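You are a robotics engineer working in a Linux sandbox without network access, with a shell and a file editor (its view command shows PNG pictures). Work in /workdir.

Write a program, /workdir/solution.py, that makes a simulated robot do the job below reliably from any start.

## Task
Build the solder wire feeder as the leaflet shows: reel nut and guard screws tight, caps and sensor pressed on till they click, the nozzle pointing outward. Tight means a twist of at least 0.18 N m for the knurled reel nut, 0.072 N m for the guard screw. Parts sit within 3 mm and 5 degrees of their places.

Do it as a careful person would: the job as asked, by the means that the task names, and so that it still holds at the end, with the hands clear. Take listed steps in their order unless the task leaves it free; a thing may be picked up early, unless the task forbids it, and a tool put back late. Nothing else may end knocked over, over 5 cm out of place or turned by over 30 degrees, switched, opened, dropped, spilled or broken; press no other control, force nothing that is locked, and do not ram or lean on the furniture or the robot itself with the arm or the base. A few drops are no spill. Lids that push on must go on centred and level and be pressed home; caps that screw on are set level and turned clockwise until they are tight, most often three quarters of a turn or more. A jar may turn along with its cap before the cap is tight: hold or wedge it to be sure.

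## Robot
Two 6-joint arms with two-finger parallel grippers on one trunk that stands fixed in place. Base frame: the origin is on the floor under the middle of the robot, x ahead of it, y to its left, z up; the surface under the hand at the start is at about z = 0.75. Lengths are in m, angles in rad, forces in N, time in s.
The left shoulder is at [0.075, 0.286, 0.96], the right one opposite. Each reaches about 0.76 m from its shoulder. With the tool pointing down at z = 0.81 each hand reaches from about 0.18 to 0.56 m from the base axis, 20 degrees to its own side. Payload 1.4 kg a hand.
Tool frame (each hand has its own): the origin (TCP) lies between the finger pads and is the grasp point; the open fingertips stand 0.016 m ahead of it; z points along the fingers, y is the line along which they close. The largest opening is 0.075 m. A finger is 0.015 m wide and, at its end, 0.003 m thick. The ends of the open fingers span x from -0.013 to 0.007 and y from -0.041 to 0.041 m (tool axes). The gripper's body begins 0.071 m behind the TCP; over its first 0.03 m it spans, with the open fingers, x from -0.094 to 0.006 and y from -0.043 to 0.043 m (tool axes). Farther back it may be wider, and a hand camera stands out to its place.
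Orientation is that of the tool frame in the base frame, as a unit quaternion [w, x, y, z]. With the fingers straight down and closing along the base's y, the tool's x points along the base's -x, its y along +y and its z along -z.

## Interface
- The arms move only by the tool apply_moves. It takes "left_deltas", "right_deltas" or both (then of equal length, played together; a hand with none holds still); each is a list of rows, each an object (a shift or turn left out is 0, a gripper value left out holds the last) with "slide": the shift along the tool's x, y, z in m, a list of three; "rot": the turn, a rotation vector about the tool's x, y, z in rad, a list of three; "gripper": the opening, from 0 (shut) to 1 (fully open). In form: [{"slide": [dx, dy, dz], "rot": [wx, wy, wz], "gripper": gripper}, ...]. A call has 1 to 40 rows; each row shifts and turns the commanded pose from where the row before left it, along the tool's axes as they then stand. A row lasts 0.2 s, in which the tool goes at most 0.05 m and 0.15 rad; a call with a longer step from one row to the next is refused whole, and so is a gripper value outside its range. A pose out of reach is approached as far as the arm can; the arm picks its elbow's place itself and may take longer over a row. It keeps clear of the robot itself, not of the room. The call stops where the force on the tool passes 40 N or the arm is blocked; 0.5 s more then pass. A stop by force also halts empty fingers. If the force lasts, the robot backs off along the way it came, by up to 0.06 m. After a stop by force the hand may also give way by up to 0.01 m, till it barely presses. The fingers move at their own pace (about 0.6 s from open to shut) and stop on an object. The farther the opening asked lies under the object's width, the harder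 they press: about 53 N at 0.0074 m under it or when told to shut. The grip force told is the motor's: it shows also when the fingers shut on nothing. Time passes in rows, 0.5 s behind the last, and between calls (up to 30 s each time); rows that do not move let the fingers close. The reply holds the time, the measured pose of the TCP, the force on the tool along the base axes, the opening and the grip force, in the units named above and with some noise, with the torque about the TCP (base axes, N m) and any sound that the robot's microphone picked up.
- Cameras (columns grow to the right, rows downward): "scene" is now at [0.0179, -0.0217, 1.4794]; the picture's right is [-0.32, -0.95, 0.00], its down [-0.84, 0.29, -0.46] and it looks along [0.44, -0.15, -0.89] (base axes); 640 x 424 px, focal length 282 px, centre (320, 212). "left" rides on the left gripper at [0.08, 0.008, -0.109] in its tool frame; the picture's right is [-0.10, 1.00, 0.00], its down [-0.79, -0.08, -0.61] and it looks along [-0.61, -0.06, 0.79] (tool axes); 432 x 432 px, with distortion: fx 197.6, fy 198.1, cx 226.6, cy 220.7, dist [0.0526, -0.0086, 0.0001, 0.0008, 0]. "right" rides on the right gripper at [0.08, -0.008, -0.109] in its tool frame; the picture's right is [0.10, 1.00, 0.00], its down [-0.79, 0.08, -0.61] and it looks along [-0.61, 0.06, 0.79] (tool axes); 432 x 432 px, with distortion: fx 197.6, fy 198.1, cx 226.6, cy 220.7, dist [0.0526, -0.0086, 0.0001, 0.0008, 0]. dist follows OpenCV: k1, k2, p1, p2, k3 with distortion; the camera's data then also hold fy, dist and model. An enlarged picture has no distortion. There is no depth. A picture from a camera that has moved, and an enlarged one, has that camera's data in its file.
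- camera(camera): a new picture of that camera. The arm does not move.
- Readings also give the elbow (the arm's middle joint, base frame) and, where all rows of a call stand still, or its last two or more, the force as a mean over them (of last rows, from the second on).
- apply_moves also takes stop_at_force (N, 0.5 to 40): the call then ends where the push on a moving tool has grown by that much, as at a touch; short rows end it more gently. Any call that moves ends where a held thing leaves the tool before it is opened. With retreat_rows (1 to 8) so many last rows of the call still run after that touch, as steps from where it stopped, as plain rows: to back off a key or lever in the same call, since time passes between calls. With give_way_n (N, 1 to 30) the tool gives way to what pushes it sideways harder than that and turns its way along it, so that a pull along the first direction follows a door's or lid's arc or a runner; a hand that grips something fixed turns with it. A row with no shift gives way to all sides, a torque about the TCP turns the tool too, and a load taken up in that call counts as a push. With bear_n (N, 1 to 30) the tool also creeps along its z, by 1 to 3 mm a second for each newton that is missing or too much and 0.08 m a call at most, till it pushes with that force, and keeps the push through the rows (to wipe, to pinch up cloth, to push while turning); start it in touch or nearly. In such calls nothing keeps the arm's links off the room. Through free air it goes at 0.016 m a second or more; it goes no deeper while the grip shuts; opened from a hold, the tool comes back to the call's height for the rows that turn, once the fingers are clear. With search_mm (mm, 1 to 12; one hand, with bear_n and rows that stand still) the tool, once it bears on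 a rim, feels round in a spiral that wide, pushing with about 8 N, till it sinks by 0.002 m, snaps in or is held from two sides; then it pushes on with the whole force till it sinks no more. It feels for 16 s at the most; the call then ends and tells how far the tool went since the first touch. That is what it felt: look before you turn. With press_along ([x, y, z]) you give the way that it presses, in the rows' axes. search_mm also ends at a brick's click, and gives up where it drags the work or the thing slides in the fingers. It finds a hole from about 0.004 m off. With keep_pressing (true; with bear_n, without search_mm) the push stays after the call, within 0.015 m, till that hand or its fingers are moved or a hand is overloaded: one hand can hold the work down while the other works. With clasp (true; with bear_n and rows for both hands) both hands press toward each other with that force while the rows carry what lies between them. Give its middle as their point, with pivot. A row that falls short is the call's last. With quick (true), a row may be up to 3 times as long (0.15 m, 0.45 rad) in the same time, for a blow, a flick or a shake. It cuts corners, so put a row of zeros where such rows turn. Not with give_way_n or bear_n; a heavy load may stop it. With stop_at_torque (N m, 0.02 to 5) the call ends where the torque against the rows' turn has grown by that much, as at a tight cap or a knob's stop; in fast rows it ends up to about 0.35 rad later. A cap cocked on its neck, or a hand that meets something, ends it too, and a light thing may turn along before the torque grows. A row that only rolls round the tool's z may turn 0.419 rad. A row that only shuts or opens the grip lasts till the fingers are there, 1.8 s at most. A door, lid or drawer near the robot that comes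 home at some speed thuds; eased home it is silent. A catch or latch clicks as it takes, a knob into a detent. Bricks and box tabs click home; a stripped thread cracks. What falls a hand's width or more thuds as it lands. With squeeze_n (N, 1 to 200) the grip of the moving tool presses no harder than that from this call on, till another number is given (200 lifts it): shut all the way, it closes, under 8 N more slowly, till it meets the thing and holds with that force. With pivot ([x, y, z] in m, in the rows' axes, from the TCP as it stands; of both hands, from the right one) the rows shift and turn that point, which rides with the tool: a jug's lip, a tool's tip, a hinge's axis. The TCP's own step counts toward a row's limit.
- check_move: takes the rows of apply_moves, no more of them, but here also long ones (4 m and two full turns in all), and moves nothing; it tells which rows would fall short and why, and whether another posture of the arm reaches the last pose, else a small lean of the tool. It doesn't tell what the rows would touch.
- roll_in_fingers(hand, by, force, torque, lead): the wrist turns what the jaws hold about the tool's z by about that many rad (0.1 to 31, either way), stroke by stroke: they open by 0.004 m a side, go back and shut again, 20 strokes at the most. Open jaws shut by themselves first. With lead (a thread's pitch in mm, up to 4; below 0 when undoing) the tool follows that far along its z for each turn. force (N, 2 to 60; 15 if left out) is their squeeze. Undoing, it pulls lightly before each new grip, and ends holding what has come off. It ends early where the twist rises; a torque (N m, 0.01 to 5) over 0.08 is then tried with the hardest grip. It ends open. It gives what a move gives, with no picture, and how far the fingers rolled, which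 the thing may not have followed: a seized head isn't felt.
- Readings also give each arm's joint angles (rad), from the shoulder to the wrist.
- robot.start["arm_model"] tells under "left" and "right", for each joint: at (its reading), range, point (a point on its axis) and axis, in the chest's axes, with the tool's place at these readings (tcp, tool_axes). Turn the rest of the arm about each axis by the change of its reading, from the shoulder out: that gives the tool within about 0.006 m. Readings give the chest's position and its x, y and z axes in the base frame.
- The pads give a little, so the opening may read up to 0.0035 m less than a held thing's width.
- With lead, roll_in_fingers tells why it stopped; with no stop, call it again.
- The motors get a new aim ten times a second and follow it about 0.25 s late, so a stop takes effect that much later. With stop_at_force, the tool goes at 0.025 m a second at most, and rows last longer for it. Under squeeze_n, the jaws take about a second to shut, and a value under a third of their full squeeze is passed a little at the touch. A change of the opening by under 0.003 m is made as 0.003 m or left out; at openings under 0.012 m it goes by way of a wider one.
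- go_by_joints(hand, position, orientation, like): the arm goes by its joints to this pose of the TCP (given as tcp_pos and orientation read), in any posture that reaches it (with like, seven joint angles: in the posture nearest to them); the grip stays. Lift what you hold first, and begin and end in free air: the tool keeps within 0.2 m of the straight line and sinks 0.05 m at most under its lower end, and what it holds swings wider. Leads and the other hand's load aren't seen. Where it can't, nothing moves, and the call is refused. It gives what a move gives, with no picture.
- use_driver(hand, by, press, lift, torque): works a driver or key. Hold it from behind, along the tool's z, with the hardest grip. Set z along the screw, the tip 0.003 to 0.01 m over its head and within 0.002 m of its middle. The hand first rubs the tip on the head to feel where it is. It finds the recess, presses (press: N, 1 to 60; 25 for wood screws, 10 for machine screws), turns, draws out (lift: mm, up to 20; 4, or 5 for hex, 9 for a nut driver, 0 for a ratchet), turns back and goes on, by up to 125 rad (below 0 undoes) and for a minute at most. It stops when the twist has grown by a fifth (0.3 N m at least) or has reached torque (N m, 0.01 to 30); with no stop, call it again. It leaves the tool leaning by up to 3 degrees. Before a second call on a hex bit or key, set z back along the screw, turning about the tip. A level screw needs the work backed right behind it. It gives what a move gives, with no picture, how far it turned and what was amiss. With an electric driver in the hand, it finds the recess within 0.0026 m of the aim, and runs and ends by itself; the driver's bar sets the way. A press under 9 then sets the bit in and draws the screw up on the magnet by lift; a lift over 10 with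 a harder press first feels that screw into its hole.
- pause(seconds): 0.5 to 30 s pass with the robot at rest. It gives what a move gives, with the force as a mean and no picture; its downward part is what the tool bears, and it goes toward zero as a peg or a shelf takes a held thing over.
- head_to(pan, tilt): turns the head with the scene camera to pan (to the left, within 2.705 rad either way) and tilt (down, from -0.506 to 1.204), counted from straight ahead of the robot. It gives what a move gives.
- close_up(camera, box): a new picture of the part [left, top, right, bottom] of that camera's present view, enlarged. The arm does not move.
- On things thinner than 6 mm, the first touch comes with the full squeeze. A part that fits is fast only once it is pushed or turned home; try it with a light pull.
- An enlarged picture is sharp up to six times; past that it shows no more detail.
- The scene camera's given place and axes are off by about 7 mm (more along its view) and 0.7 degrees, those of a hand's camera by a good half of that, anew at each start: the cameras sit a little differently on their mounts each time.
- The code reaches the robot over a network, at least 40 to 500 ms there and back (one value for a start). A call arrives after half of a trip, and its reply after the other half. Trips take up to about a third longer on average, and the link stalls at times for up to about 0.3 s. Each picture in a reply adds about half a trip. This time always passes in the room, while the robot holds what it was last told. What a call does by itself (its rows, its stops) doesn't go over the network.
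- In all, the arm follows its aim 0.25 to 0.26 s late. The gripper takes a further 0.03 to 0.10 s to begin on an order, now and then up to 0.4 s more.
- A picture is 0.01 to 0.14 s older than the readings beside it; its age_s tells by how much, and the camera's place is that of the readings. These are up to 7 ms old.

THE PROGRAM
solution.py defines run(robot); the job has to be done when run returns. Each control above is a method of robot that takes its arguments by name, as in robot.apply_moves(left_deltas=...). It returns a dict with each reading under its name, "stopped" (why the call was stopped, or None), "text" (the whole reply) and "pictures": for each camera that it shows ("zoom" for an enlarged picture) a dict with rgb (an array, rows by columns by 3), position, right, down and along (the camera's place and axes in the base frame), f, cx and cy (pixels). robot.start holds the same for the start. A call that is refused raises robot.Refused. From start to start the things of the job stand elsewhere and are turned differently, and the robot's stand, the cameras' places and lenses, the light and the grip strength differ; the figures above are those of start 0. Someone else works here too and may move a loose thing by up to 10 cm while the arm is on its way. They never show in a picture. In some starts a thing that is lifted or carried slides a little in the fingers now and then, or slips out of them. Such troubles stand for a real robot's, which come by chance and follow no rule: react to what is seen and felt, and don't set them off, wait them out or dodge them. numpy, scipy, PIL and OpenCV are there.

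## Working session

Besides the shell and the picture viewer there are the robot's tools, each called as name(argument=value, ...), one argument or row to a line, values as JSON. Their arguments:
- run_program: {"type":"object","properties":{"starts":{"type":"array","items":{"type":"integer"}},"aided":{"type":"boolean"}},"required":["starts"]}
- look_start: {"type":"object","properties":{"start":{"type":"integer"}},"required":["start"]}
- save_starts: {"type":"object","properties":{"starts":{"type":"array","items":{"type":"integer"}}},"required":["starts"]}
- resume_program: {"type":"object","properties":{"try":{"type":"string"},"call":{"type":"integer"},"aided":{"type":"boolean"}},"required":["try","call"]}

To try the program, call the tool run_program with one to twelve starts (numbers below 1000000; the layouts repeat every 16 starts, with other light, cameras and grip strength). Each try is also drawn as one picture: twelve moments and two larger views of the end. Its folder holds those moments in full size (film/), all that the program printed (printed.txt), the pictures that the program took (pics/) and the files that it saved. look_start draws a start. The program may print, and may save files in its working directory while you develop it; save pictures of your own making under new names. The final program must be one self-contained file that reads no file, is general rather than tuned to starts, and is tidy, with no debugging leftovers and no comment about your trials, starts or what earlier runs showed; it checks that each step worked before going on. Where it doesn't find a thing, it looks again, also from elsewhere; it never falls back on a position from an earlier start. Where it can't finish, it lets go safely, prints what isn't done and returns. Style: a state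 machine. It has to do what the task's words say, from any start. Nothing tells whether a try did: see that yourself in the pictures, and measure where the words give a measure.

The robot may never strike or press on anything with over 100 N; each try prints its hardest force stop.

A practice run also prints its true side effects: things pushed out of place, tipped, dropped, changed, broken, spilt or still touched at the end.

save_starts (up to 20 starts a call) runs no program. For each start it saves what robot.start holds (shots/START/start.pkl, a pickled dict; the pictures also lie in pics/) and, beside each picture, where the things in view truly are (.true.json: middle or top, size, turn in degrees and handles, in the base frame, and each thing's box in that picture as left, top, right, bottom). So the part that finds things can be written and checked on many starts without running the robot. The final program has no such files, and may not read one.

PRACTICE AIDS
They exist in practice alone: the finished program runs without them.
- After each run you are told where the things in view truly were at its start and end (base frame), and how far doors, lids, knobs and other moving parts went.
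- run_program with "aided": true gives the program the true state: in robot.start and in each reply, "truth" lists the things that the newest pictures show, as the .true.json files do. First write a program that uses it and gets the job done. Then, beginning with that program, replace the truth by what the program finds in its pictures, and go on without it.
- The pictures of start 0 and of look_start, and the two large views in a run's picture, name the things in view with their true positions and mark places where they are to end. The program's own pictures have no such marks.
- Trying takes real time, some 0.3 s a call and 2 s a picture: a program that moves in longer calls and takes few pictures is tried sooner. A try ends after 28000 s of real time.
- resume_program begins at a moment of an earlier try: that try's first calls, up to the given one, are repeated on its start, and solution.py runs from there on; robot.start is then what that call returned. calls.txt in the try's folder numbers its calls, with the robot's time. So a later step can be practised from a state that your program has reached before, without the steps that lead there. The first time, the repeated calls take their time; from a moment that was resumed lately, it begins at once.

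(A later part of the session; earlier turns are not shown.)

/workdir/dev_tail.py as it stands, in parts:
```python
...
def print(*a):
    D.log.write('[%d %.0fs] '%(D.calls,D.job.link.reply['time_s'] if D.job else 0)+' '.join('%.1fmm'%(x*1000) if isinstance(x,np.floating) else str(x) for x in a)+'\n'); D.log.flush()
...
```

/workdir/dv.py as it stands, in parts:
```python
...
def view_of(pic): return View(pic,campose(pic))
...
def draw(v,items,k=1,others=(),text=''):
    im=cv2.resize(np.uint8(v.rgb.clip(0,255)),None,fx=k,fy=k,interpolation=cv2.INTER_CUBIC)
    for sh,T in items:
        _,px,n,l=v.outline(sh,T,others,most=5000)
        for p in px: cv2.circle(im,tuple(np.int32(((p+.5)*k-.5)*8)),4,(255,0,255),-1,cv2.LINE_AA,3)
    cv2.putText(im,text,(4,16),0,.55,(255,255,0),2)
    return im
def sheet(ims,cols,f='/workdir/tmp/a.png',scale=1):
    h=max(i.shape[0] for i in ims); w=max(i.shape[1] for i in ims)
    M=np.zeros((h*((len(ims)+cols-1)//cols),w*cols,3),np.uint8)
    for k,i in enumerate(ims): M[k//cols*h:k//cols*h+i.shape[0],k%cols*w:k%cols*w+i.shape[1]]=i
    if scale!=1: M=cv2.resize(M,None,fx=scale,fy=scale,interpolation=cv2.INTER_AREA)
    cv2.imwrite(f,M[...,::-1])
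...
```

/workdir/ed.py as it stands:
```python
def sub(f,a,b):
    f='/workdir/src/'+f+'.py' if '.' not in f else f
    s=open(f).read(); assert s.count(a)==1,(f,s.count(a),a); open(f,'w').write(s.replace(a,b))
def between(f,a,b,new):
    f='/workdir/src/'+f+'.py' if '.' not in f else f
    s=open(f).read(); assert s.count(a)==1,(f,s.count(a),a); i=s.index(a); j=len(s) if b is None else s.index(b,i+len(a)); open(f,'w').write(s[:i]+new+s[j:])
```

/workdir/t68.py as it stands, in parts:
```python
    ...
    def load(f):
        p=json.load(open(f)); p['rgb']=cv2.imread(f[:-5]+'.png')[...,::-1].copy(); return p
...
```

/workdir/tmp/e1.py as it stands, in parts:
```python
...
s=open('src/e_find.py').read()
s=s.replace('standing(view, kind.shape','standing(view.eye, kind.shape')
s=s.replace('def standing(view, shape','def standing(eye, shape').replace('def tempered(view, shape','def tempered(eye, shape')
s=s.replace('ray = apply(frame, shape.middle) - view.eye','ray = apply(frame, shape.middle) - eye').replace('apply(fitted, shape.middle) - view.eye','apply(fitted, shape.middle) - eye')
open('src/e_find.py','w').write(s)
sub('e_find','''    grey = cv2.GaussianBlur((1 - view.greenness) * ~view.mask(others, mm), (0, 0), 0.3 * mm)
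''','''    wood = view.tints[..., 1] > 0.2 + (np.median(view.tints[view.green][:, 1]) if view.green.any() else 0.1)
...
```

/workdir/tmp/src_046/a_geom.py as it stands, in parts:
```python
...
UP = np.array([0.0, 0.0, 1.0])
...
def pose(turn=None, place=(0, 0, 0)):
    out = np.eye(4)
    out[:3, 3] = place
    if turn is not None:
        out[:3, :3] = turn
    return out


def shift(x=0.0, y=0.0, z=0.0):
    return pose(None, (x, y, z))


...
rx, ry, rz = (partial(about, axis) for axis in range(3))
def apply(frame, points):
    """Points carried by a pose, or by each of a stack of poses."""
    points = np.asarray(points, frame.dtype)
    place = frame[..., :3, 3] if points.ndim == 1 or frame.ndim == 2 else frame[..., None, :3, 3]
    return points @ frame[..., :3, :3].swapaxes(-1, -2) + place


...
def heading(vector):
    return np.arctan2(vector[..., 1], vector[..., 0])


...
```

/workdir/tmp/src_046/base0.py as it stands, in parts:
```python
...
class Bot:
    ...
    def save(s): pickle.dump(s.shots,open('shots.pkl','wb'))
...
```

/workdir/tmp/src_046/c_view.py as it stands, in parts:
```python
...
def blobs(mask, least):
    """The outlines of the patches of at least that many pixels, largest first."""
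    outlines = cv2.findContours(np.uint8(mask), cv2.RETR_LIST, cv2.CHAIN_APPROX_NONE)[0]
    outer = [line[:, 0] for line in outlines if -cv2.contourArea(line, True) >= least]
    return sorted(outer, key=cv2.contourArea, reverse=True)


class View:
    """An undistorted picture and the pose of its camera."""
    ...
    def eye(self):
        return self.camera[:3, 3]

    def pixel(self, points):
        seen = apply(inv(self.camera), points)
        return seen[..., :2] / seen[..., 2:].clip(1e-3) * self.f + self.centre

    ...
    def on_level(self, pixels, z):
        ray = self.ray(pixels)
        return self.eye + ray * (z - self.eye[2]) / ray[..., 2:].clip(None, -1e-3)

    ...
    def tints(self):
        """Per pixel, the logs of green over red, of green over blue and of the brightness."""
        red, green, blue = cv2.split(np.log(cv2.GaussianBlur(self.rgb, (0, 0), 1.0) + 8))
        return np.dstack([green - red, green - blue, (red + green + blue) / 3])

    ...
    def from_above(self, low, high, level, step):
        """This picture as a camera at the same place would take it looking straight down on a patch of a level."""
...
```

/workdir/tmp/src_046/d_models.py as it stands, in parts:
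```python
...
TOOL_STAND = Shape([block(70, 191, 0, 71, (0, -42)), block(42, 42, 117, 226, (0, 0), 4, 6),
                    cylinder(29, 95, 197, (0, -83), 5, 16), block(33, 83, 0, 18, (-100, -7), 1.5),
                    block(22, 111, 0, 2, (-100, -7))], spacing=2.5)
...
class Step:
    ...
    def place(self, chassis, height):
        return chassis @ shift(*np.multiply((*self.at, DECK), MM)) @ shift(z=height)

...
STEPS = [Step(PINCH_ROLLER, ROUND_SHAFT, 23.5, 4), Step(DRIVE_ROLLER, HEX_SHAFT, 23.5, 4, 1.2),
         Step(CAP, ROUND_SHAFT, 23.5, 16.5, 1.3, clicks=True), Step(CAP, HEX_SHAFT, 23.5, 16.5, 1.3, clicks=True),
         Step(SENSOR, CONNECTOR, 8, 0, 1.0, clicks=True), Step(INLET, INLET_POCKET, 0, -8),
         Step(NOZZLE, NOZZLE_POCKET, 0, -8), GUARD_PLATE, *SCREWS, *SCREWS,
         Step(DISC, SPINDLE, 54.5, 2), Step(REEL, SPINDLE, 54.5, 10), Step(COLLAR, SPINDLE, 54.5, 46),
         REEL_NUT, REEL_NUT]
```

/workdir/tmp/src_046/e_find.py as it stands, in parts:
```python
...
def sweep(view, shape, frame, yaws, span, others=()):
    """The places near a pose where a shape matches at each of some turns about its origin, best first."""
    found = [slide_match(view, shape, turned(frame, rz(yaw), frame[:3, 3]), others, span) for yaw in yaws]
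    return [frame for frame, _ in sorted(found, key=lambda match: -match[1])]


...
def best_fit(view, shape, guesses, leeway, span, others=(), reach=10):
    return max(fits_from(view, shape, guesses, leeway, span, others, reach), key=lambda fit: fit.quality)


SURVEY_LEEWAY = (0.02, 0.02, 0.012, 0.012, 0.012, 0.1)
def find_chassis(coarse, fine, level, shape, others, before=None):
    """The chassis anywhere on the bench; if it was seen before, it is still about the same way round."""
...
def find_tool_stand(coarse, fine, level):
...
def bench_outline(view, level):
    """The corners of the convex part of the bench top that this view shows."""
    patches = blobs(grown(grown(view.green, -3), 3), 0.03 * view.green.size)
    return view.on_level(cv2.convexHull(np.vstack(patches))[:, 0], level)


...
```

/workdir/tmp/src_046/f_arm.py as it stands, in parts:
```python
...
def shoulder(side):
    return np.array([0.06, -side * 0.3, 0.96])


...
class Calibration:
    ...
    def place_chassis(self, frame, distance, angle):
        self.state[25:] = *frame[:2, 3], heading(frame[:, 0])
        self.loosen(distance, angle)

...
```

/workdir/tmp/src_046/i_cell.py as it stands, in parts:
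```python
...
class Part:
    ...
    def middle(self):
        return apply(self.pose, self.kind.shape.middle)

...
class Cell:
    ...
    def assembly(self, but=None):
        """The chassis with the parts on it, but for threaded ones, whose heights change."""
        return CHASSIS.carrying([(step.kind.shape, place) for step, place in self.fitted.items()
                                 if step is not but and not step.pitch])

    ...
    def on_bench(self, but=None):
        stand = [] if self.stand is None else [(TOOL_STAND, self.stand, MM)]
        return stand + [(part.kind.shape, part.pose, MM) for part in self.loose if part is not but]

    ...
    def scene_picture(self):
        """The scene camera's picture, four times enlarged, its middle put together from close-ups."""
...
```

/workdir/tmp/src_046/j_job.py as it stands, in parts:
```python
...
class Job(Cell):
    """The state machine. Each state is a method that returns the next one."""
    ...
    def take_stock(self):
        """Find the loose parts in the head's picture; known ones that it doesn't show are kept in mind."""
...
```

View /workdir/tmp/a.png

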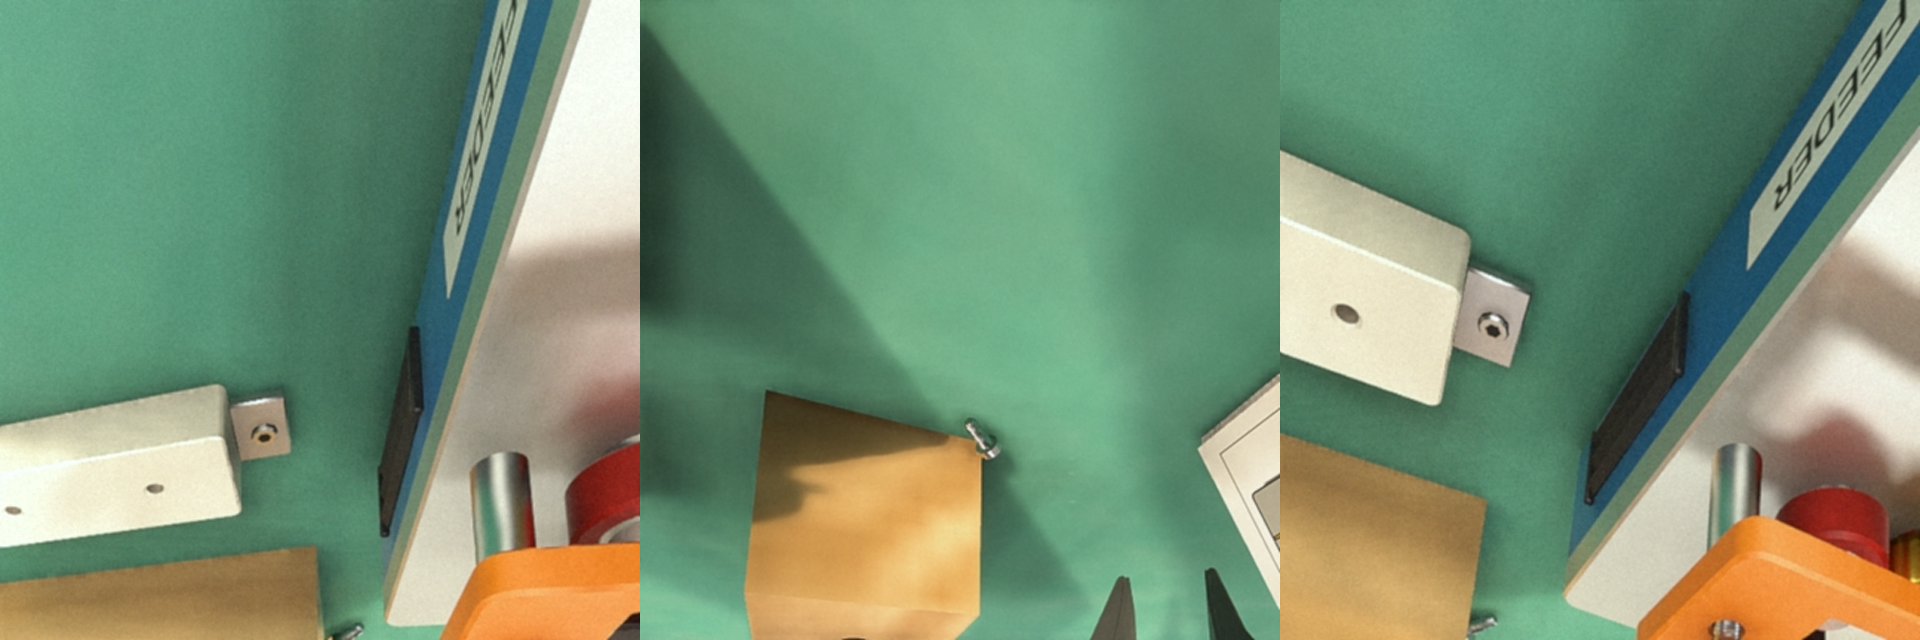

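```bash
cd /workdir && export OMP_NUM_THREADS=1 && cat > t79.py <<'E'
from dv import *
import time
P='runs/046_start104/pics/'
def pic(k):
    f=glob.glob(P+'%03d_*.json'%k)[0]; p=json.load(open(f)); p['rgb']=cv2.imread(f[:-4]+'png')[...,::-1].copy(); return p
class R:
    class Refused(Exception): pass
    def __init__(s,k): s.k=k-1
    def camera(s,**a): s.k+=1; return {'pictures':{'scene':pic(s.k)},'text':''}
    def close_up(s,**a): s.k+=1; return {'pictures':{'zoom':pic(s.k)},'text':''}
def job(k=403):
    r=R(k); r.start=pickle.load(open('shots/8/start.pkl','rb')); j=Job(r)
    j.picture=j.scene_picture(); coarse,fine=j.from_above(j.picture)
    j.bench=bench_outline(fine,j.level); st=find_tool_stand(coarse,fine,j.level); j.stand=st.pose
    j.fitted={s:s.place(np.eye(4),s.release) for s in STEPS[:9]}; j.todo=list(STEPS[9:])
    f=find_chassis(coarse,fine,j.level,j.assembly(),j.on_bench(),None)
    true=shift(0.48,0.001,0.75)@rz(radians(39))
    j.calibration.place_chassis(true,0.001,0.001); j.scene_fix=true@inv(f.pose); j.stand=j.scene_fix@j.stand
    print('stand q',st.quality,j.stand[:3,3],degrees(heading(j.stand[:3,0])),'chassis',f.quality,f.pose[:3,3])
    return j
if __name__=='__main__':
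    j=job()
    for k,px in ((421,(342,440)),(367,None)):
        v=view_of(pic(k)); px=np.array(px)*432/640 if px else np.array((250,200))
        p=v.on_level(px,0.753); print(k,p,'reach',norm(p[:2]-shoulder(1)[:2]),'in stand frame',apply(inv(j.stand),p)*1000)
    j.take_stock(); print([(p.kind.name,p.middle.round(3)) for p in j.loose])
    v=view_of(pic(421)); _,fine=j.from_above(job().picture)
    c=fine.pixel(np.array([0.68,0.05,0.75])).astype(int)
    im=draw(fine,[(TOOL_STAND,j.stand)])[max(c[1]-216,0):c[1]+216,max(c[0]-216,0):c[0]+216]
    sheet([draw(v,[(TOOL_STAND,j.stand)],2),cv2.resize(im,None,fx=2,fy=2)],2)
E
time python t79.py
```

```text
Traceback (most recent call last):
  File "/workdir/t79.py", line 22, in <module>
    j=job()
  File "/workdir/t79.py", line 14, in job
    j.bench=bench_outline(fine,j.level); st=find_tool_stand(coarse,fine,j.level); j.stand=st.pose
                                                                                          ^^^^^^^
AttributeError: 'NoneType' object has no attribute 'pose'

real	0m2.151s
user	0m1.789s
sys	0m0.325s
```

View /workdir/tmp/a.png

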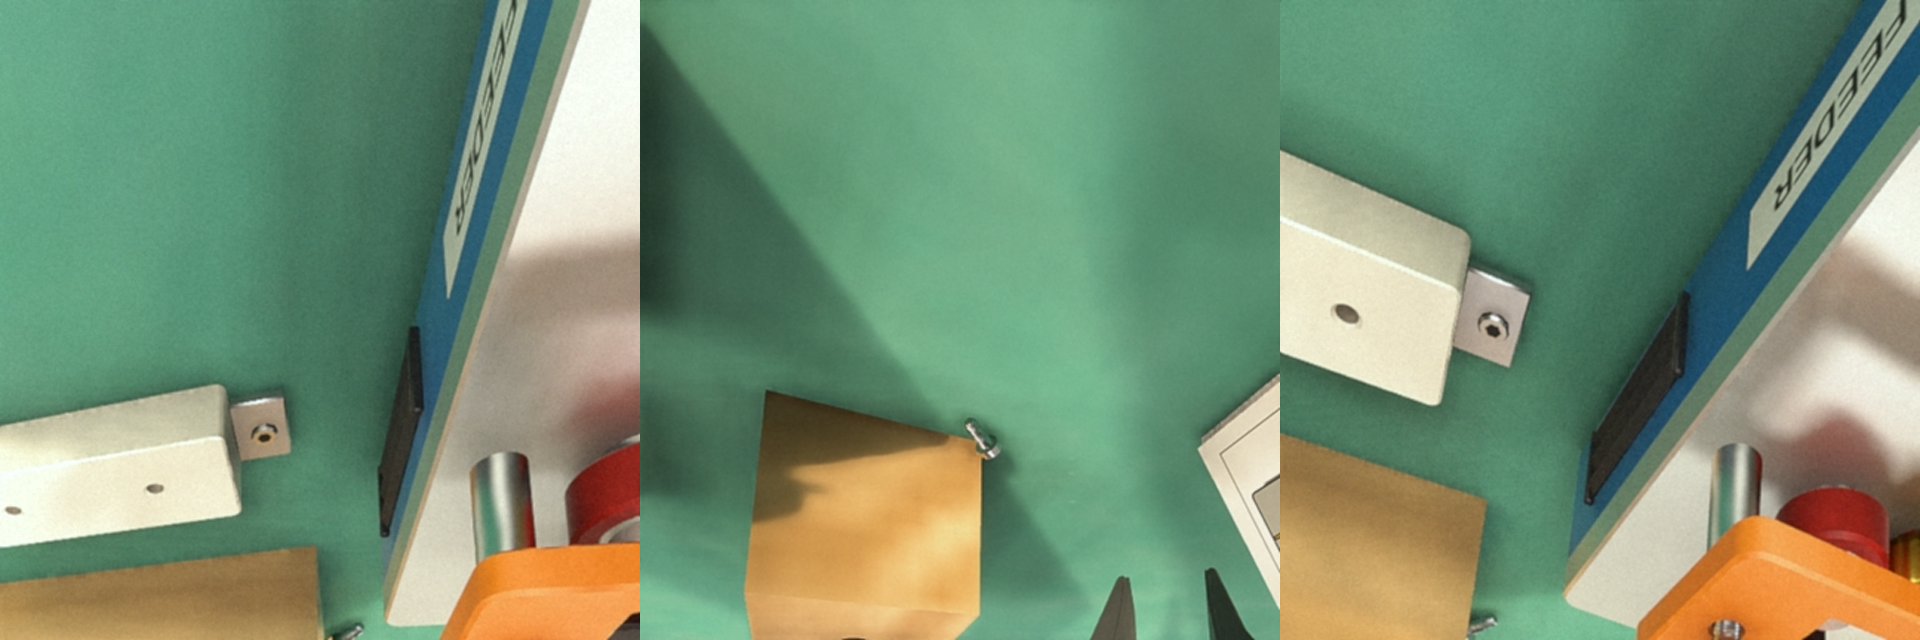

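```bash
cd /workdir && export OMP_NUM_THREADS=1 && cat > t80.py <<'E'
from t79 import *
ims=[]
for f in sorted(glob.glob(P+'*_scene.png')):
    k=int(os.path.basename(f).split('_')[0])
    if not glob.glob(P+'%03d_zoom.png'%(k+9)) or k==0: continue
    r=R(k); r.start=pickle.load(open('shots/8/start.pkl','rb')); j=Job(r)
    try: p=j.scene_picture()
    except Exception as e: continue
    coarse,fine=j.from_above(p)
    m=(coarse.tints[...,1]>0.9)&(coarse.tints[...,0]>-0.4)
    st=find_tool_stand(coarse,fine,j.level)
    print(k,m.sum(),[len(b) for b in blobs(m,100)],st and (st.quality,st.pose[:3,3]))
    if len(ims)<2: ims+=[np.uint8(coarse.rgb.clip(0,255)),np.uint8(np.dstack([m]*3)*255)]; T=coarse.tints; 
    if k>410: break
print(T.shape); sheet(ims,2,scale=2.5)
np.save('tmp/T.npy',T)
E
python t80.py; sed -n '/^class View/,/def pixel/p' src/c_view.py
```

```text
387 622 [] None
403 627 [] None
438 634 [] None
(434, 267, 3)
class View:
    """An undistorted picture and the pose of its camera."""

    def __init__(self, picture, camera):
        self.rgb, self.camera = np.float32(picture["rgb"]), camera
        self.f, self.centre = picture["f"], np.array([picture["cx"], picture["cy"]]) - 0.5
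        self.size = np.array(self.rgb.shape[1::-1])

    @property
    def eye(self):
        return self.camera[:3, 3]

    def pixel(self, points):
```

View /workdir/tmp/a.png

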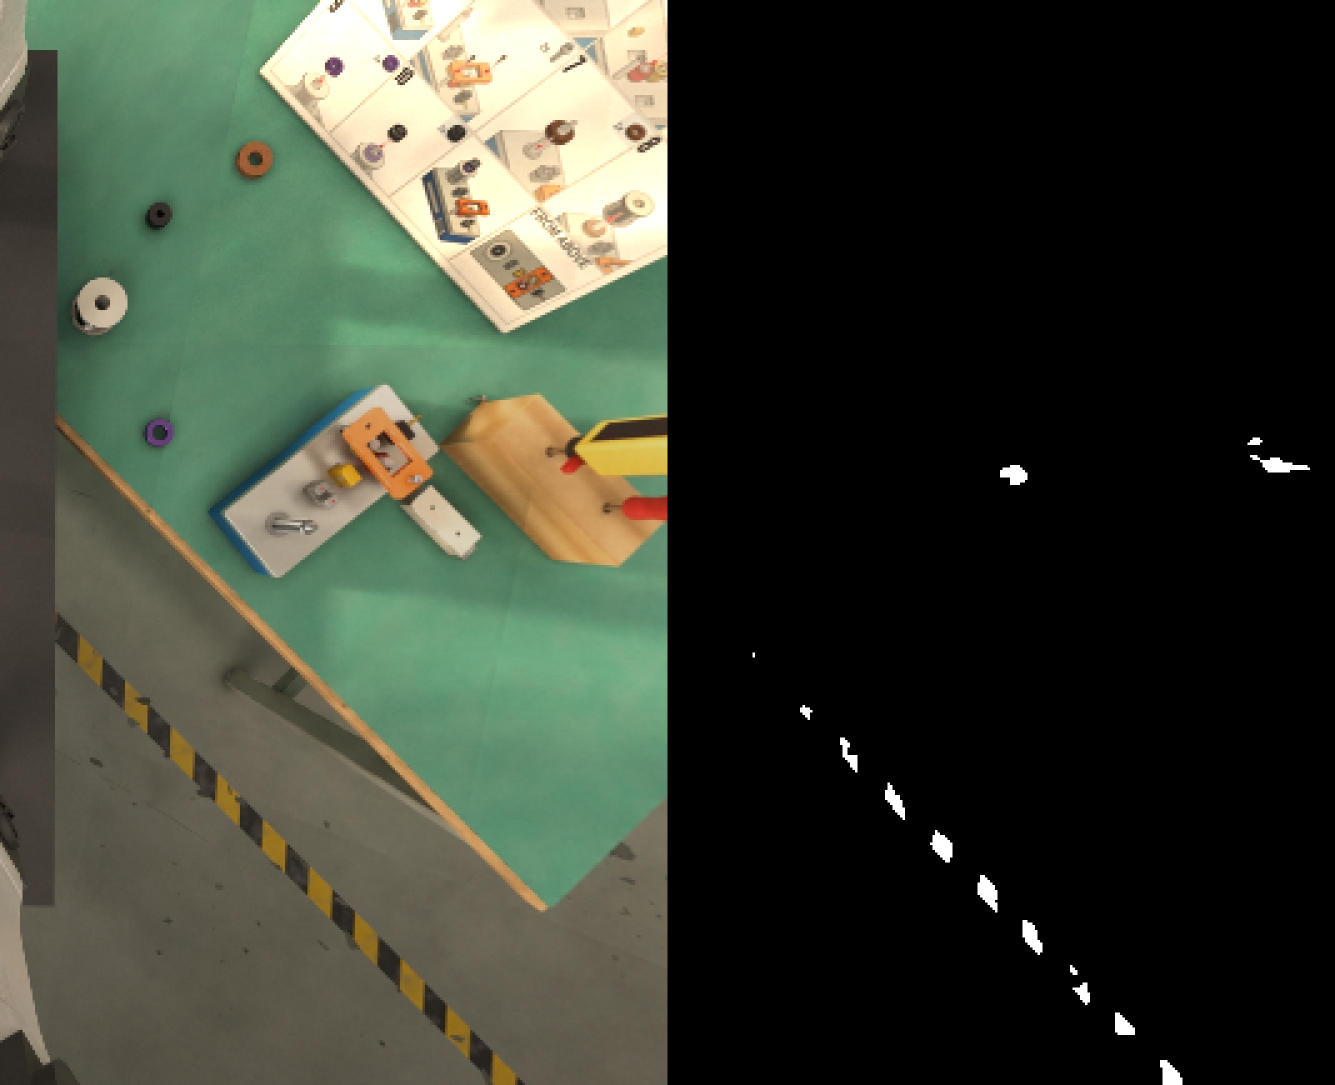

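```bash
cd /workdir && export OMP_NUM_THREADS=1 && sed -n '/^def sweep/,/^def /p;/^def best_fit/,/^def /p;/^def blobs/,/^def /p' src/*.py | head -70; grep -n "def tints" -A8 src/c_view.py; cat > t81.py <<'E'
from dv import *
import time
class R:
    class Refused(Exception): pass
    def __init__(s,P,k): s.P,s.k=P,k-1
    def pic(s):
        s.k+=1; f=glob.glob(s.P+'%03d_*.json'%s.k)[0]; p=json.load(open(f)); p['rgb']=cv2.imread(f[:-4]+'png')[...,::-1].copy(); return p
    def camera(s,**a): return {'pictures':{'scene':s.pic()},'text':''}
    def close_up(s,**a): return {'pictures':{'zoom':s.pic()},'text':''}
def survey(d,which=0):
    P=d+'/pics/'
    ks=[int(os.path.basename(f).split('_')[0]) for f in sorted(glob.glob(P+'*_scene.png'))]
    ks=[k for k in sorted(ks) if k and all(glob.glob(P+'%03d_zoom.png'%(k+i)) for i in range(1,10))]
    if not ks: return None,None
    r=R(P,ks[which]); r.start=pickle.load(open('shots/8/start.pkl','rb')); j=Job(r)
    return j,j.scene_picture()
if __name__=='__main__':
    seen=set(); out={}
    for d in sorted(glob.glob('runs/0[2-4]*_start*'),reverse=True):
        s=int(d.split('start')[1])
        if s in seen: continue
        try: j,p=survey(d)
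        except Exception as e: print(d,'err',e); continue
        if j is None: continue
        seen.add(s); coarse,fine=j.from_above(p)
        out[s]=[(np.uint8(v.rgb.clip(0,255)),v.f,v.centre,v.camera) for v in (coarse,fine)]+[j.level]
    pickle.dump(out,open('tmp/surveys.pkl','wb')); print(sorted(out))
E
time python t81.py; grep -n "def from_above" -A14 src/c_view.py
```

```text
def blobs(mask, least):
    """The outlines of the patches of at least that many pixels, largest first."""
    outlines = cv2.findContours(np.uint8(mask), cv2.RETR_LIST, cv2.CHAIN_APPROX_NONE)[0]
    outer = [line[:, 0] for line in outlines if -cv2.contourArea(line, True) >= least]
    return sorted(outer, key=cv2.contourArea, reverse=True)


class View:
    """An undistorted picture and the pose of its camera."""

    def __init__(self, picture, camera):
        self.rgb, self.camera = np.float32(picture["rgb"]), camera
        self.f, self.centre = picture["f"], np.array([picture["cx"], picture["cy"]]) - 0.5
        self.size = np.array(self.rgb.shape[1::-1])

    @property
    def eye(self):
        return self.camera[:3, 3]

    def pixel(self, points):
        seen = apply(inv(self.camera), points)
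        return seen[..., :2] / seen[..., 2:].clip(1e-3) * self.f + self.centre

    def ray(self, pixels):
        flat = (np.asarray(pixels, float) - self.centre) / self.f
        return np.concatenate([flat, np.ones_like(flat[..., :1])], -1) @ self.camera[:3, :3].T

    def on_level(self, pixels, z):
        ray = self.ray(pixels)
        return self.eye + ray * (z - self.eye[2]) / ray[..., 2:].clip(None, -1e-3)

    def holds(self, pixels, border=0):
        return ((pixels > border) & (pixels < self.size - 1 - border)).all(-1)

    def scale(self, point):
        """Pixels to the metre at that point."""
        return self.f / max(apply(inv(self.camera), point)[2], 0.02)

    def cover(self, clouds, grow=0):
        """The pixels covered by the convex hull of each cloud of points."""
        out = np.zeros(self.rgb.shape[:2], np.uint8)
        for cloud in clouds:
            cloud = cloud[apply(inv(self.camera), cloud)[:, 2] > 0.01]
            if len(cloud) > 2:
                cv2.fillConvexPoly(out, cv2.convexHull(np.int32(self.pixel(cloud).clip(-2e4, 2e4) * 8)), 1, shift=3)
        return grown(out, grow)

    def mask(self, things, grow=0):
        return self.cover([apply(frame, solid) for shape, frame, *_ in things for solid in shape.corners], grow)

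    @cached_property
    def tone(self):
        return cv2.GaussianBlur(np.sqrt(self.rgb + 6) * 16, (0, 0), 0.9)

    @cached_property
    def directions(self):
        """Per pixel, the doubled angle of the edge there, as a vector no longer than 1."""
        gx, gy = (cv2.Sobel(self.tone, cv2.CV_32F, *d) / 8 for d in ((1, 0), (0, 1)))
        xx, yy, xy = (gx * gx).sum(2), (gy * gy).sum(2), (gx * gy).sum(2)
        return np.dstack([xx - yy, 2 * xy]) / (xx + yy + 25)[..., None]

    @cached_property
    def tints(self):
        """Per pixel, the logs of green over red, of green over blue and of the brightness."""
        red, green, blue = cv2.split(np.log(cv2.GaussianBlur(self.rgb, (0, 0), 1.0) + 8))
        return np.dstack([green - red, green - blue, (red + green + blue) / 3])

    @cached_property
    def greenness(self):
        """Per pixel, about 1 on the bare green bench top and about 0 on anything else."""
74:    def tints(self):
75-        """Per pixel, the logs of green over red, of green over blue and of the brightness."""
76-        red, green, blue = cv2.split(np.log(cv2.GaussianBlur(self.rgb, (0, 0), 1.0) + 8))
77-        return np.dstack([green - red, green - blue, (red + green + blue) / 3])
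78-
79-    @cached_property
80-    def greenness(self):
81-        """Per pixel, about 1 on the bare green bench top and about 0 on anything else."""
82-        over_red, over_blue = self.tints[..., 0], self.tints[..., 1]
[6, 14, 22, 48, 49, 50, 51, 52, 53, 58, 60, 64, 67, 68, 69, 70, 72, 73, 75, 77, 78, 79, 80, 81, 83, 86, 95, 97, 98, 100, 102, 103, 104, 106, 108, 110, 111, 118, 126, 134]
91:    def from_above(self, low, high, level, step):
92-        """This picture as a camera at the same place would take it looking straight down on a patch of a level."""
93-        x, y = np.meshgrid(np.arange(low[0], high[0], step), np.arange(high[1], low[1], -step))
94-        source = self.rgb if step * self.scale((x.mean(), y.mean(), level)) < 2 else cv2.blur(self.rgb, (3, 3))
95-        rgb = cv2.remap(source, np.float32(self.pixel(np.dstack([x, y, 0 * x + level]))), None, cv2.INTER_LINEAR)
96-        lens = dict(f=(self.eye[2] - level) / step, cx=(self.eye[0] - low[0]) / step + 0.5,
97-                    cy=(high[1] - self.eye[1]) / step + 0.5)
98-        return View(dict(lens, rgb=rgb), shift(*self.eye) @ rx(pi))
99-
100-    def cut(self, low, high):
101-        """The part of this view between two corners, in pixels."""
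102-        low, high = np.int32(low).clip(0, self.size - 2), np.int32(high).clip(2, self.size)
103-        part = copy(self)
104-        for name in ("rgb", "tone", "directions", "tints", "greenness", "green"):
105-            setattr(part, name, getattr(self, name)[low[1]:high[1], low[0]:high[0]])
real	0m30.544s
user	0m27.485s
sys	0m3.494s
```

```bash
cd /workdir && export OMP_NUM_THREADS=1 && grep -h -A9 "^def sweep\|^def best_fit\|^def fits_from" src/*.py; cat > t82.py <<'E'
from dv import *
import time
D=pickle.load(open('tmp/surveys.pkl','rb'))
def mk(r,f,c,cam): return View(dict(rgb=r,f=f,cx=c[0]+.5,cy=c[1]+.5),cam)
def new(coarse,fine,level):
    hue=coarse.tints[...,1]+1.5*coarse.tints[...,0].clip(None,0)
    m=(hue>0.42)&(coarse.tints[...,0]<0.15)
    return m
ims=[]
for s in sorted(D,key=lambda s:(s%16,s)):
    coarse,fine=mk(*D[s][0]),mk(*D[s][1]); level=D[s][2]; t=time.time()
    st=find_tool_stand(coarse,fine,level); t=time.time()-t
    old=(coarse.tints[...,1]>0.9)&(coarse.tints[...,0]>-0.4); m=new(coarse,fine,level)
    print(s%16,s,'old',[int(cv2.contourArea(b)) for b in blobs(old,60)][:3],'new',[int(cv2.contourArea(b)) for b in blobs(m,60)][:3],st and ('%.2f'%st.quality,st.pose[:3,3].round(3),round(degrees(heading(st.pose[:3,0])))),'%.1fs'%t,flush=True)
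    im=np.uint8(coarse.rgb.copy()); im[m]=(255,0,255); cv2.putText(im,str(s),(4,30),0,1,(255,255,0),2); ims.append(im)
sheet(ims,10,scale=.65)
E
time python t82.py
```

```text
def sweep(view, shape, frame, yaws, span, others=()):
    """The places near a pose where a shape matches at each of some turns about its origin, best first."""
    found = [slide_match(view, shape, turned(frame, rz(yaw), frame[:3, 3]), others, span) for yaw in yaws]
    return [frame for frame, _ in sorted(found, key=lambda match: -match[1])]


def fits_from(view, shape, guesses, leeway, span, others, reach):
    for guess in guesses:
        start, _ = slide_match(view, shape, guess, others, span)
        rough = Fit([view], shape, start, leeway, others, reach=reach)
        yield Fit([view], shape, rough.pose, leeway, others, expected=start, reach=4)


def best_fit(view, shape, guesses, leeway, span, others=(), reach=10):
    return max(fits_from(view, shape, guesses, leeway, span, others, reach), key=lambda fit: fit.quality)


SURVEY_LEEWAY = (0.02, 0.02, 0.012, 0.012, 0.012, 0.1)


def find_chassis(coarse, fine, level, shape, others, before=None):
    """The chassis anywhere on the bench; if it was seen before, it is still about the same way round."""
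    middle = coarse.on_level(coarse.size / 2, level)
0 48 old [1042] new [1194, 63] ('0.84', array([ 0.5, -0.4,  0.7]), 0) 1.0s
0 64 old [1083] new [1246, 63] ('0.84', array([ 0.5, -0.4,  0.8]), 0) 0.9s
0 80 old [578, 209] new [1538, 64] ('0.85', array([ 0.5, -0.4,  0.8]), 0) 0.9s
1 49 old [958] new [1256, 85] ('0.79', array([ 0.7, -0.4,  0.8]), 0) 0.8s
1 81 old [804] new [928, 81] ('0.80', array([ 0.7, -0.4,  0.7]), 1) 1.0s
1 97 old [907] new [1025, 85] ('0.79', array([ 0.7, -0.4,  0.8]), 0) 0.9s
2 50 old [1044] new [1200, 75] ('0.83', array([ 0.5, -0.3,  0.8]), -1) 0.8s
2 98 old [1057] new [1205, 72] ('0.83', array([ 0.5, -0.3,  0.8]), 0) 1.0s
3 51 old [1041] new [1171, 75] ('0.86', array([ 0.5, -0.3,  0.7]), 0) 0.9s
3 67 old [1057] new [1215, 74] ('0.81', array([ 0.5, -0.3,  0.8]), -1) 0.9s
3 83 old [1053] new [1181, 83] ('0.85', array([ 0.5, -0.3,  0.8]), 0) 1.0s
4 52 old [1049] new [1446] ('0.81', array([ 0.6, -0.4,  0.7]), 0) 0.8s
4 68 old [1179] new [1358] ('0.82', array([ 0.6, -0.4,  0.8]), 0) 0.8s
4 100 old [1113] new [1434, 64] ('0.83', array([ 0.6, -0.4,  0.7]), 0) 0.7s
5 53 old [1035] new [1202, 73] ('0.80', array([ 0.5, -0.4,  0.7]), -1) 0.6s
5 69 old [1102] new [1241, 87] ('0.84', array([ 0.5, -0.4,  0.8]), 0) 0.6s
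6 6 old [1183] new [1344, 92] ('0.80', array([ 0.6, -0.4,  0.7]), 0) 0.6s
6 22 old [1235] new [1424, 84] ('0.85', array([ 0.6, -0.4,  0.8]), -1) 0.7s
6 70 old [439, 64] new [1386, 100] ('0.84', array([ 0.6, -0.4,  0.8]), 0) 0.7s
6 86 old [1194] new [1377, 87] ('0.84', array([ 0.6, -0.4,  0.7]), 1) 0.6s
6 102 old [1143, 64] new [1315, 90] ('0.86', array([ 0.6, -0.4,  0.7]), 0) 0.7s
6 118 old [1232] new [1402, 88] ('0.84', array([ 0.6, -0.4,  0.7]), 0) 0.7s
6 134 old [1234, 62] new [1410, 97] ('0.83', array([ 0.6, -0.4,  0.7]), -1) 0.7s
7 103 old [917, 61] new [1000, 96] ('0.83', array([ 0.7, -0.3,  0.7]), 1) 0.8s
8 72 old [480] new [556, 81, 74] ('0.86', array([0.7, 0. , 0.8]), 45) 0.8s
8 104 old [] new [498, 79, 73] None 0.0s
9 73 old [1172] new [1337, 87] ('0.82', array([ 0.6, -0.3,  0.8]), 0) 0.8s
10 58 old [1003] new [1136] ('0.85', array([ 0.5, -0.3,  0.7]), 0) 0.7s
10 106 old [1019] new [1150] ('0.84', array([ 0.5, -0.3,  0.7]), 0) 0.6s
11 75 old [472] new [1434, 71] ('0.83', array([ 0.5, -0.4,  0.8]), 0) 0.7s
12 60 old [1053] new [1365] ('0.84', array([ 0.6, -0.4,  0.7]), 0) 0.7s
12 108 old [1067] new [1242, 75] ('0.82', array([ 0.6, -0.4,  0.7]), 0) 0.7s
13 77 old [1039] new [1183] ('0.84', array([ 0.5, -0.4,  0.7]), 0) 0.7s
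14 14 old [1100] new [1255] ('0.84', array([ 0.6, -0.3,  0.7]), -1) 0.7s
14 78 old [1205] new [1393] ('0.81', array([ 0.6, -0.3,  0.8]), -1) 0.6s
14 110 old [1209] new [1358] ('0.85', array([ 0.6, -0.3,  0.7]), 0) 0.7s
14 126 old [1110] new [1299] ('0.81', array([ 0.6, -0.3,  0.7]), 1) 0.7s
15 79 old [1031] new [1165, 91] ('0.86', array([ 0.5, -0.3,  0.7]), 0) 0.6s
15 95 old [1061] new [1215, 87] ('0.87', array([ 0.6, -0.3,  0.7]), -1) 0.7s
15 111 old [1095, 62] new [1249, 96] ('0.87', array([ 0.6, -0.3,  0.7]), 0) 0.8s
real	0m31.375s
user	0m29.725s
sys	0m1.739s
```

View /workdir/tmp/a.png

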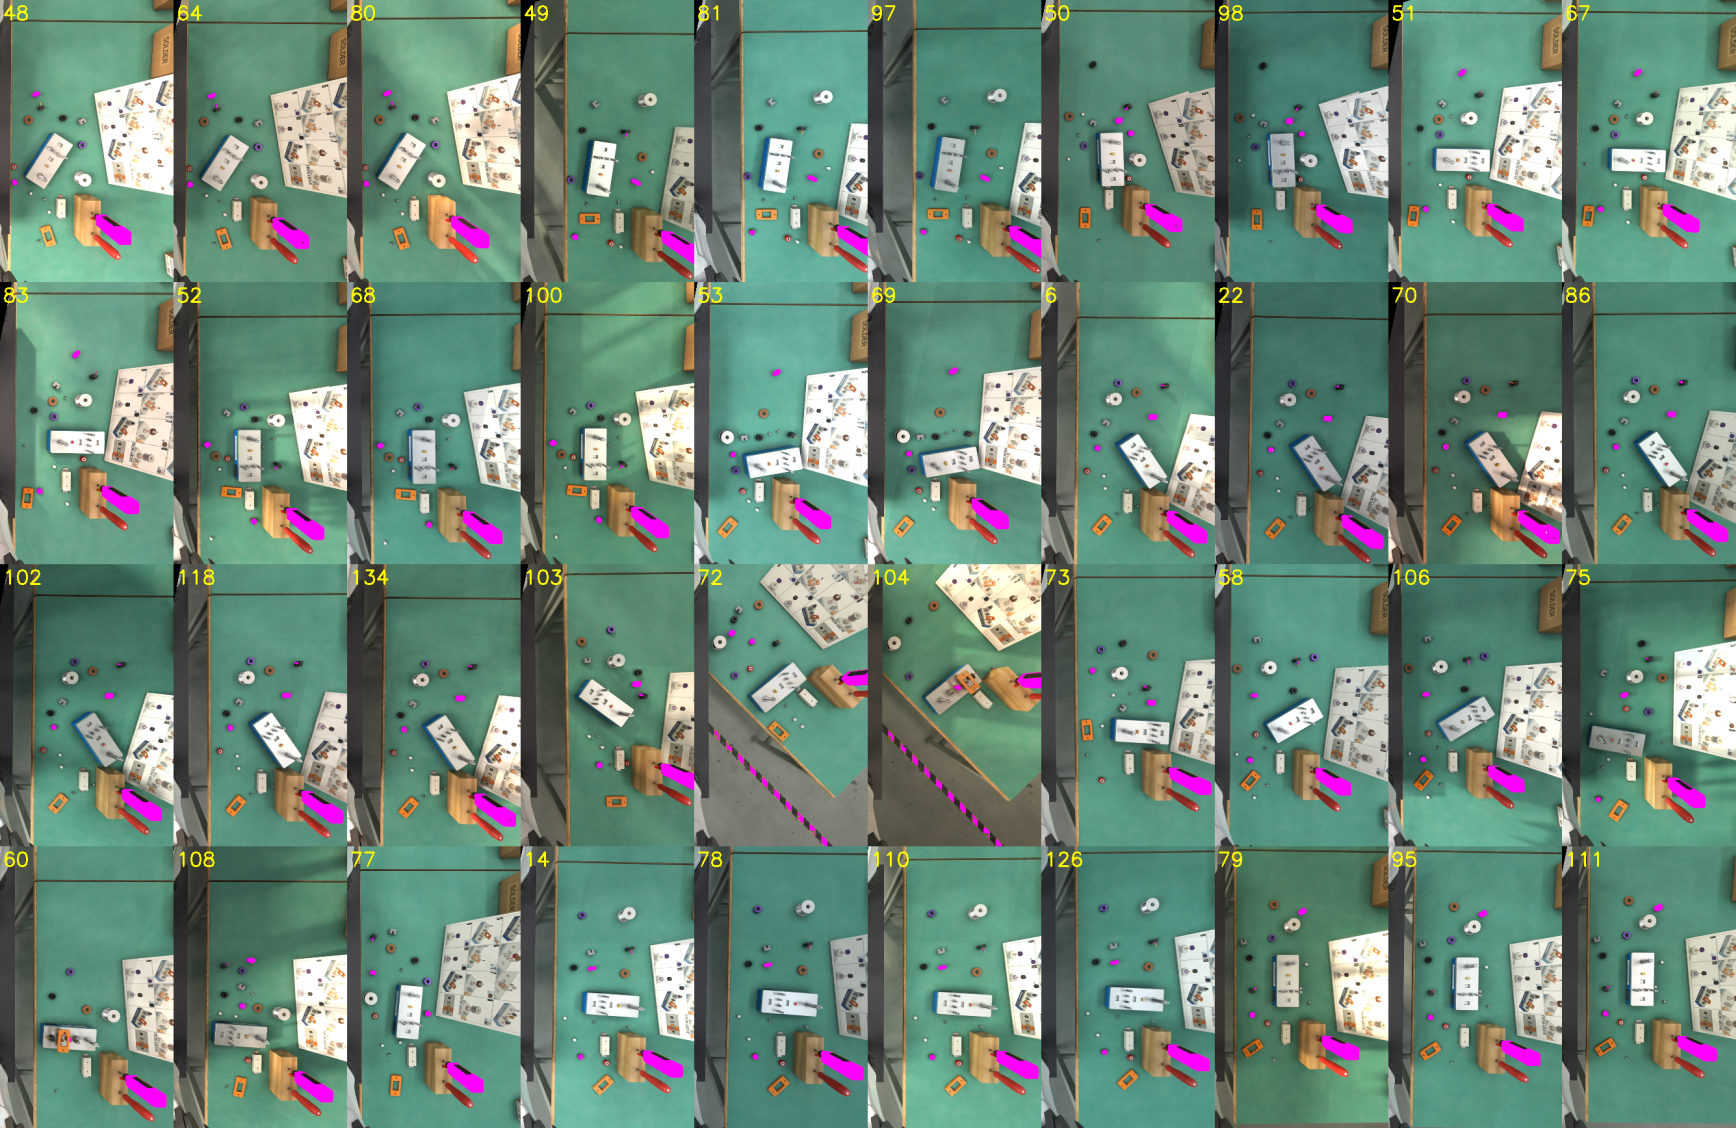

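```bash
cd /workdir && export OMP_NUM_THREADS=1 && PYTHONPATH=. python - <<'E'
from ed import *
between('e_find','def find_tool_stand(coarse, fine, level):','def bench_outline','''def find_tool_stand(coarse, fine, level):
    """The stand under the yellow driver, which sunlight may bleach; None if nothing is that yellow."""
    over_red, over_blue, guesses = coarse.tints[..., 0], coarse.tints[..., 1], []
    for yellow in blobs((over_blue + 1.5 * over_red.clip(None, 0) > 0.38) & (over_red < 0.15), 120)[:3]:
        driver = coarse.on_level(yellow.mean(0), level + 0.17) - 0.17 * UP
        guesses += sweep(coarse, TOOL_STAND, shift(*driver), radians(np.arange(0, 360, 5)), 0.05)[:2]
    return best_fit(fine, TOOL_STAND, guesses, SURVEY_LEEWAY, 0.01) if guesses else None


''')
E
sed -i 's/^    old=.*/    old=m=new(coarse,fine,level)/; s/^    print(s%16.*/    print(s,st and "%.2f %s %d"%(st.quality,(st.pose[:3,3]*1000).round(),degrees(heading(st.pose[:3,0]))),end="; ")/' t82.py && python t82.py; echo; time python t79.py
```

```text
48 0.84 [ 498. -369.  746.] 0; 64 0.84 [ 506. -378.  752.] 0; 80 0.85 [ 517. -366.  764.] 0; 49 0.79 [ 660. -427.  756.] 0; 81 0.80 [ 683. -413.  745.] 0; 97 0.79 [ 670. -408.  753.] 0; 50 0.83 [ 525. -324.  751.] 0; 98 0.83 [ 514. -327.  755.] 0; 51 0.86 [ 508. -326.  748.] 0; 67 0.81 [ 515. -328.  750.] 0; 83 0.85 [ 519. -325.  750.] 0; 52 0.82 [ 575. -422.  732.] 0; 68 0.82 [ 568. -421.  754.] 0; 100 0.83 [ 566. -415.  731.] 0; 53 0.80 [ 514. -374.  749.] 0; 69 0.84 [ 525. -369.  754.] 0; 6 0.80 [ 619. -430.  738.] 0; 22 0.85 [ 610. -436.  752.] 0; 70 0.84 [ 623. -420.  751.] 0; 86 0.84 [ 609. -417.  747.] 0; 102 0.86 [ 609. -415.  733.] 0; 118 0.84 [ 620. -413.  749.] 0; 134 0.83 [ 620. -426.  747.] 0; 103 0.83 [ 675. -310.  741.] 0; 72 0.86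 [697.  42. 752.] 45; 104 0.81 [698.  33. 761.] 44; 73 0.83 [ 616. -324.  751.] 0; 58 0.85 [ 518. -327.  743.] 0; 106 0.84 [ 515. -321.  742.] 0; 75 0.83 [ 532. -359.  754.] 0; 60 0.84 [ 618. -427.  739.] 0; 108 0.82 [ 616. -423.  721.] 0; 77 0.84 [ 515. -377.  744.] 0; 14 0.84 [ 613. -335.  731.] 0; 78 0.81 [ 603. -321.  764.] 0; 110 0.85 [ 626. -329.  747.] 0; 126 0.81 [ 622. -304.  743.] 0; 79 0.85 [ 548. -277.  735.] 0; 95 0.87 [ 567. -291.  744.] 0; 111 0.87 [ 572. -269.  749.] 0; 
stand q 0.8151439650089606 [0.7 0.  0.7] 44.89110116662093 chassis 0.9288027542789583 [0.5 0.  0.8]
421 [0.7 0.1 0.8] reach 0.743247460025285 in stand frame [38.2 46.9  5.8]
367 [0.6 0.1 0.8] reach 0.6537898014201536 in stand frame [-37.5 130.4   5.3]
[('reel nut', array([0.3, 0.3, 0.8])), ('brake disc', array([0.4, 0.4, 0.8])), ('collar', array([0.3, 0.1, 0.8])), ('reel', array([0.2, 0.2, 0.8])), ('guard screw', array([0.7, 0.1, 0.8]))]
stand q 0.8151439650089606 [0.7 0.  0.7] 44.89110116662093 chassis 0.9288027542789583 [0.5 0.  0.8]
real	1m2.650s
user	1m2.159s
sys	0m0.644s
```

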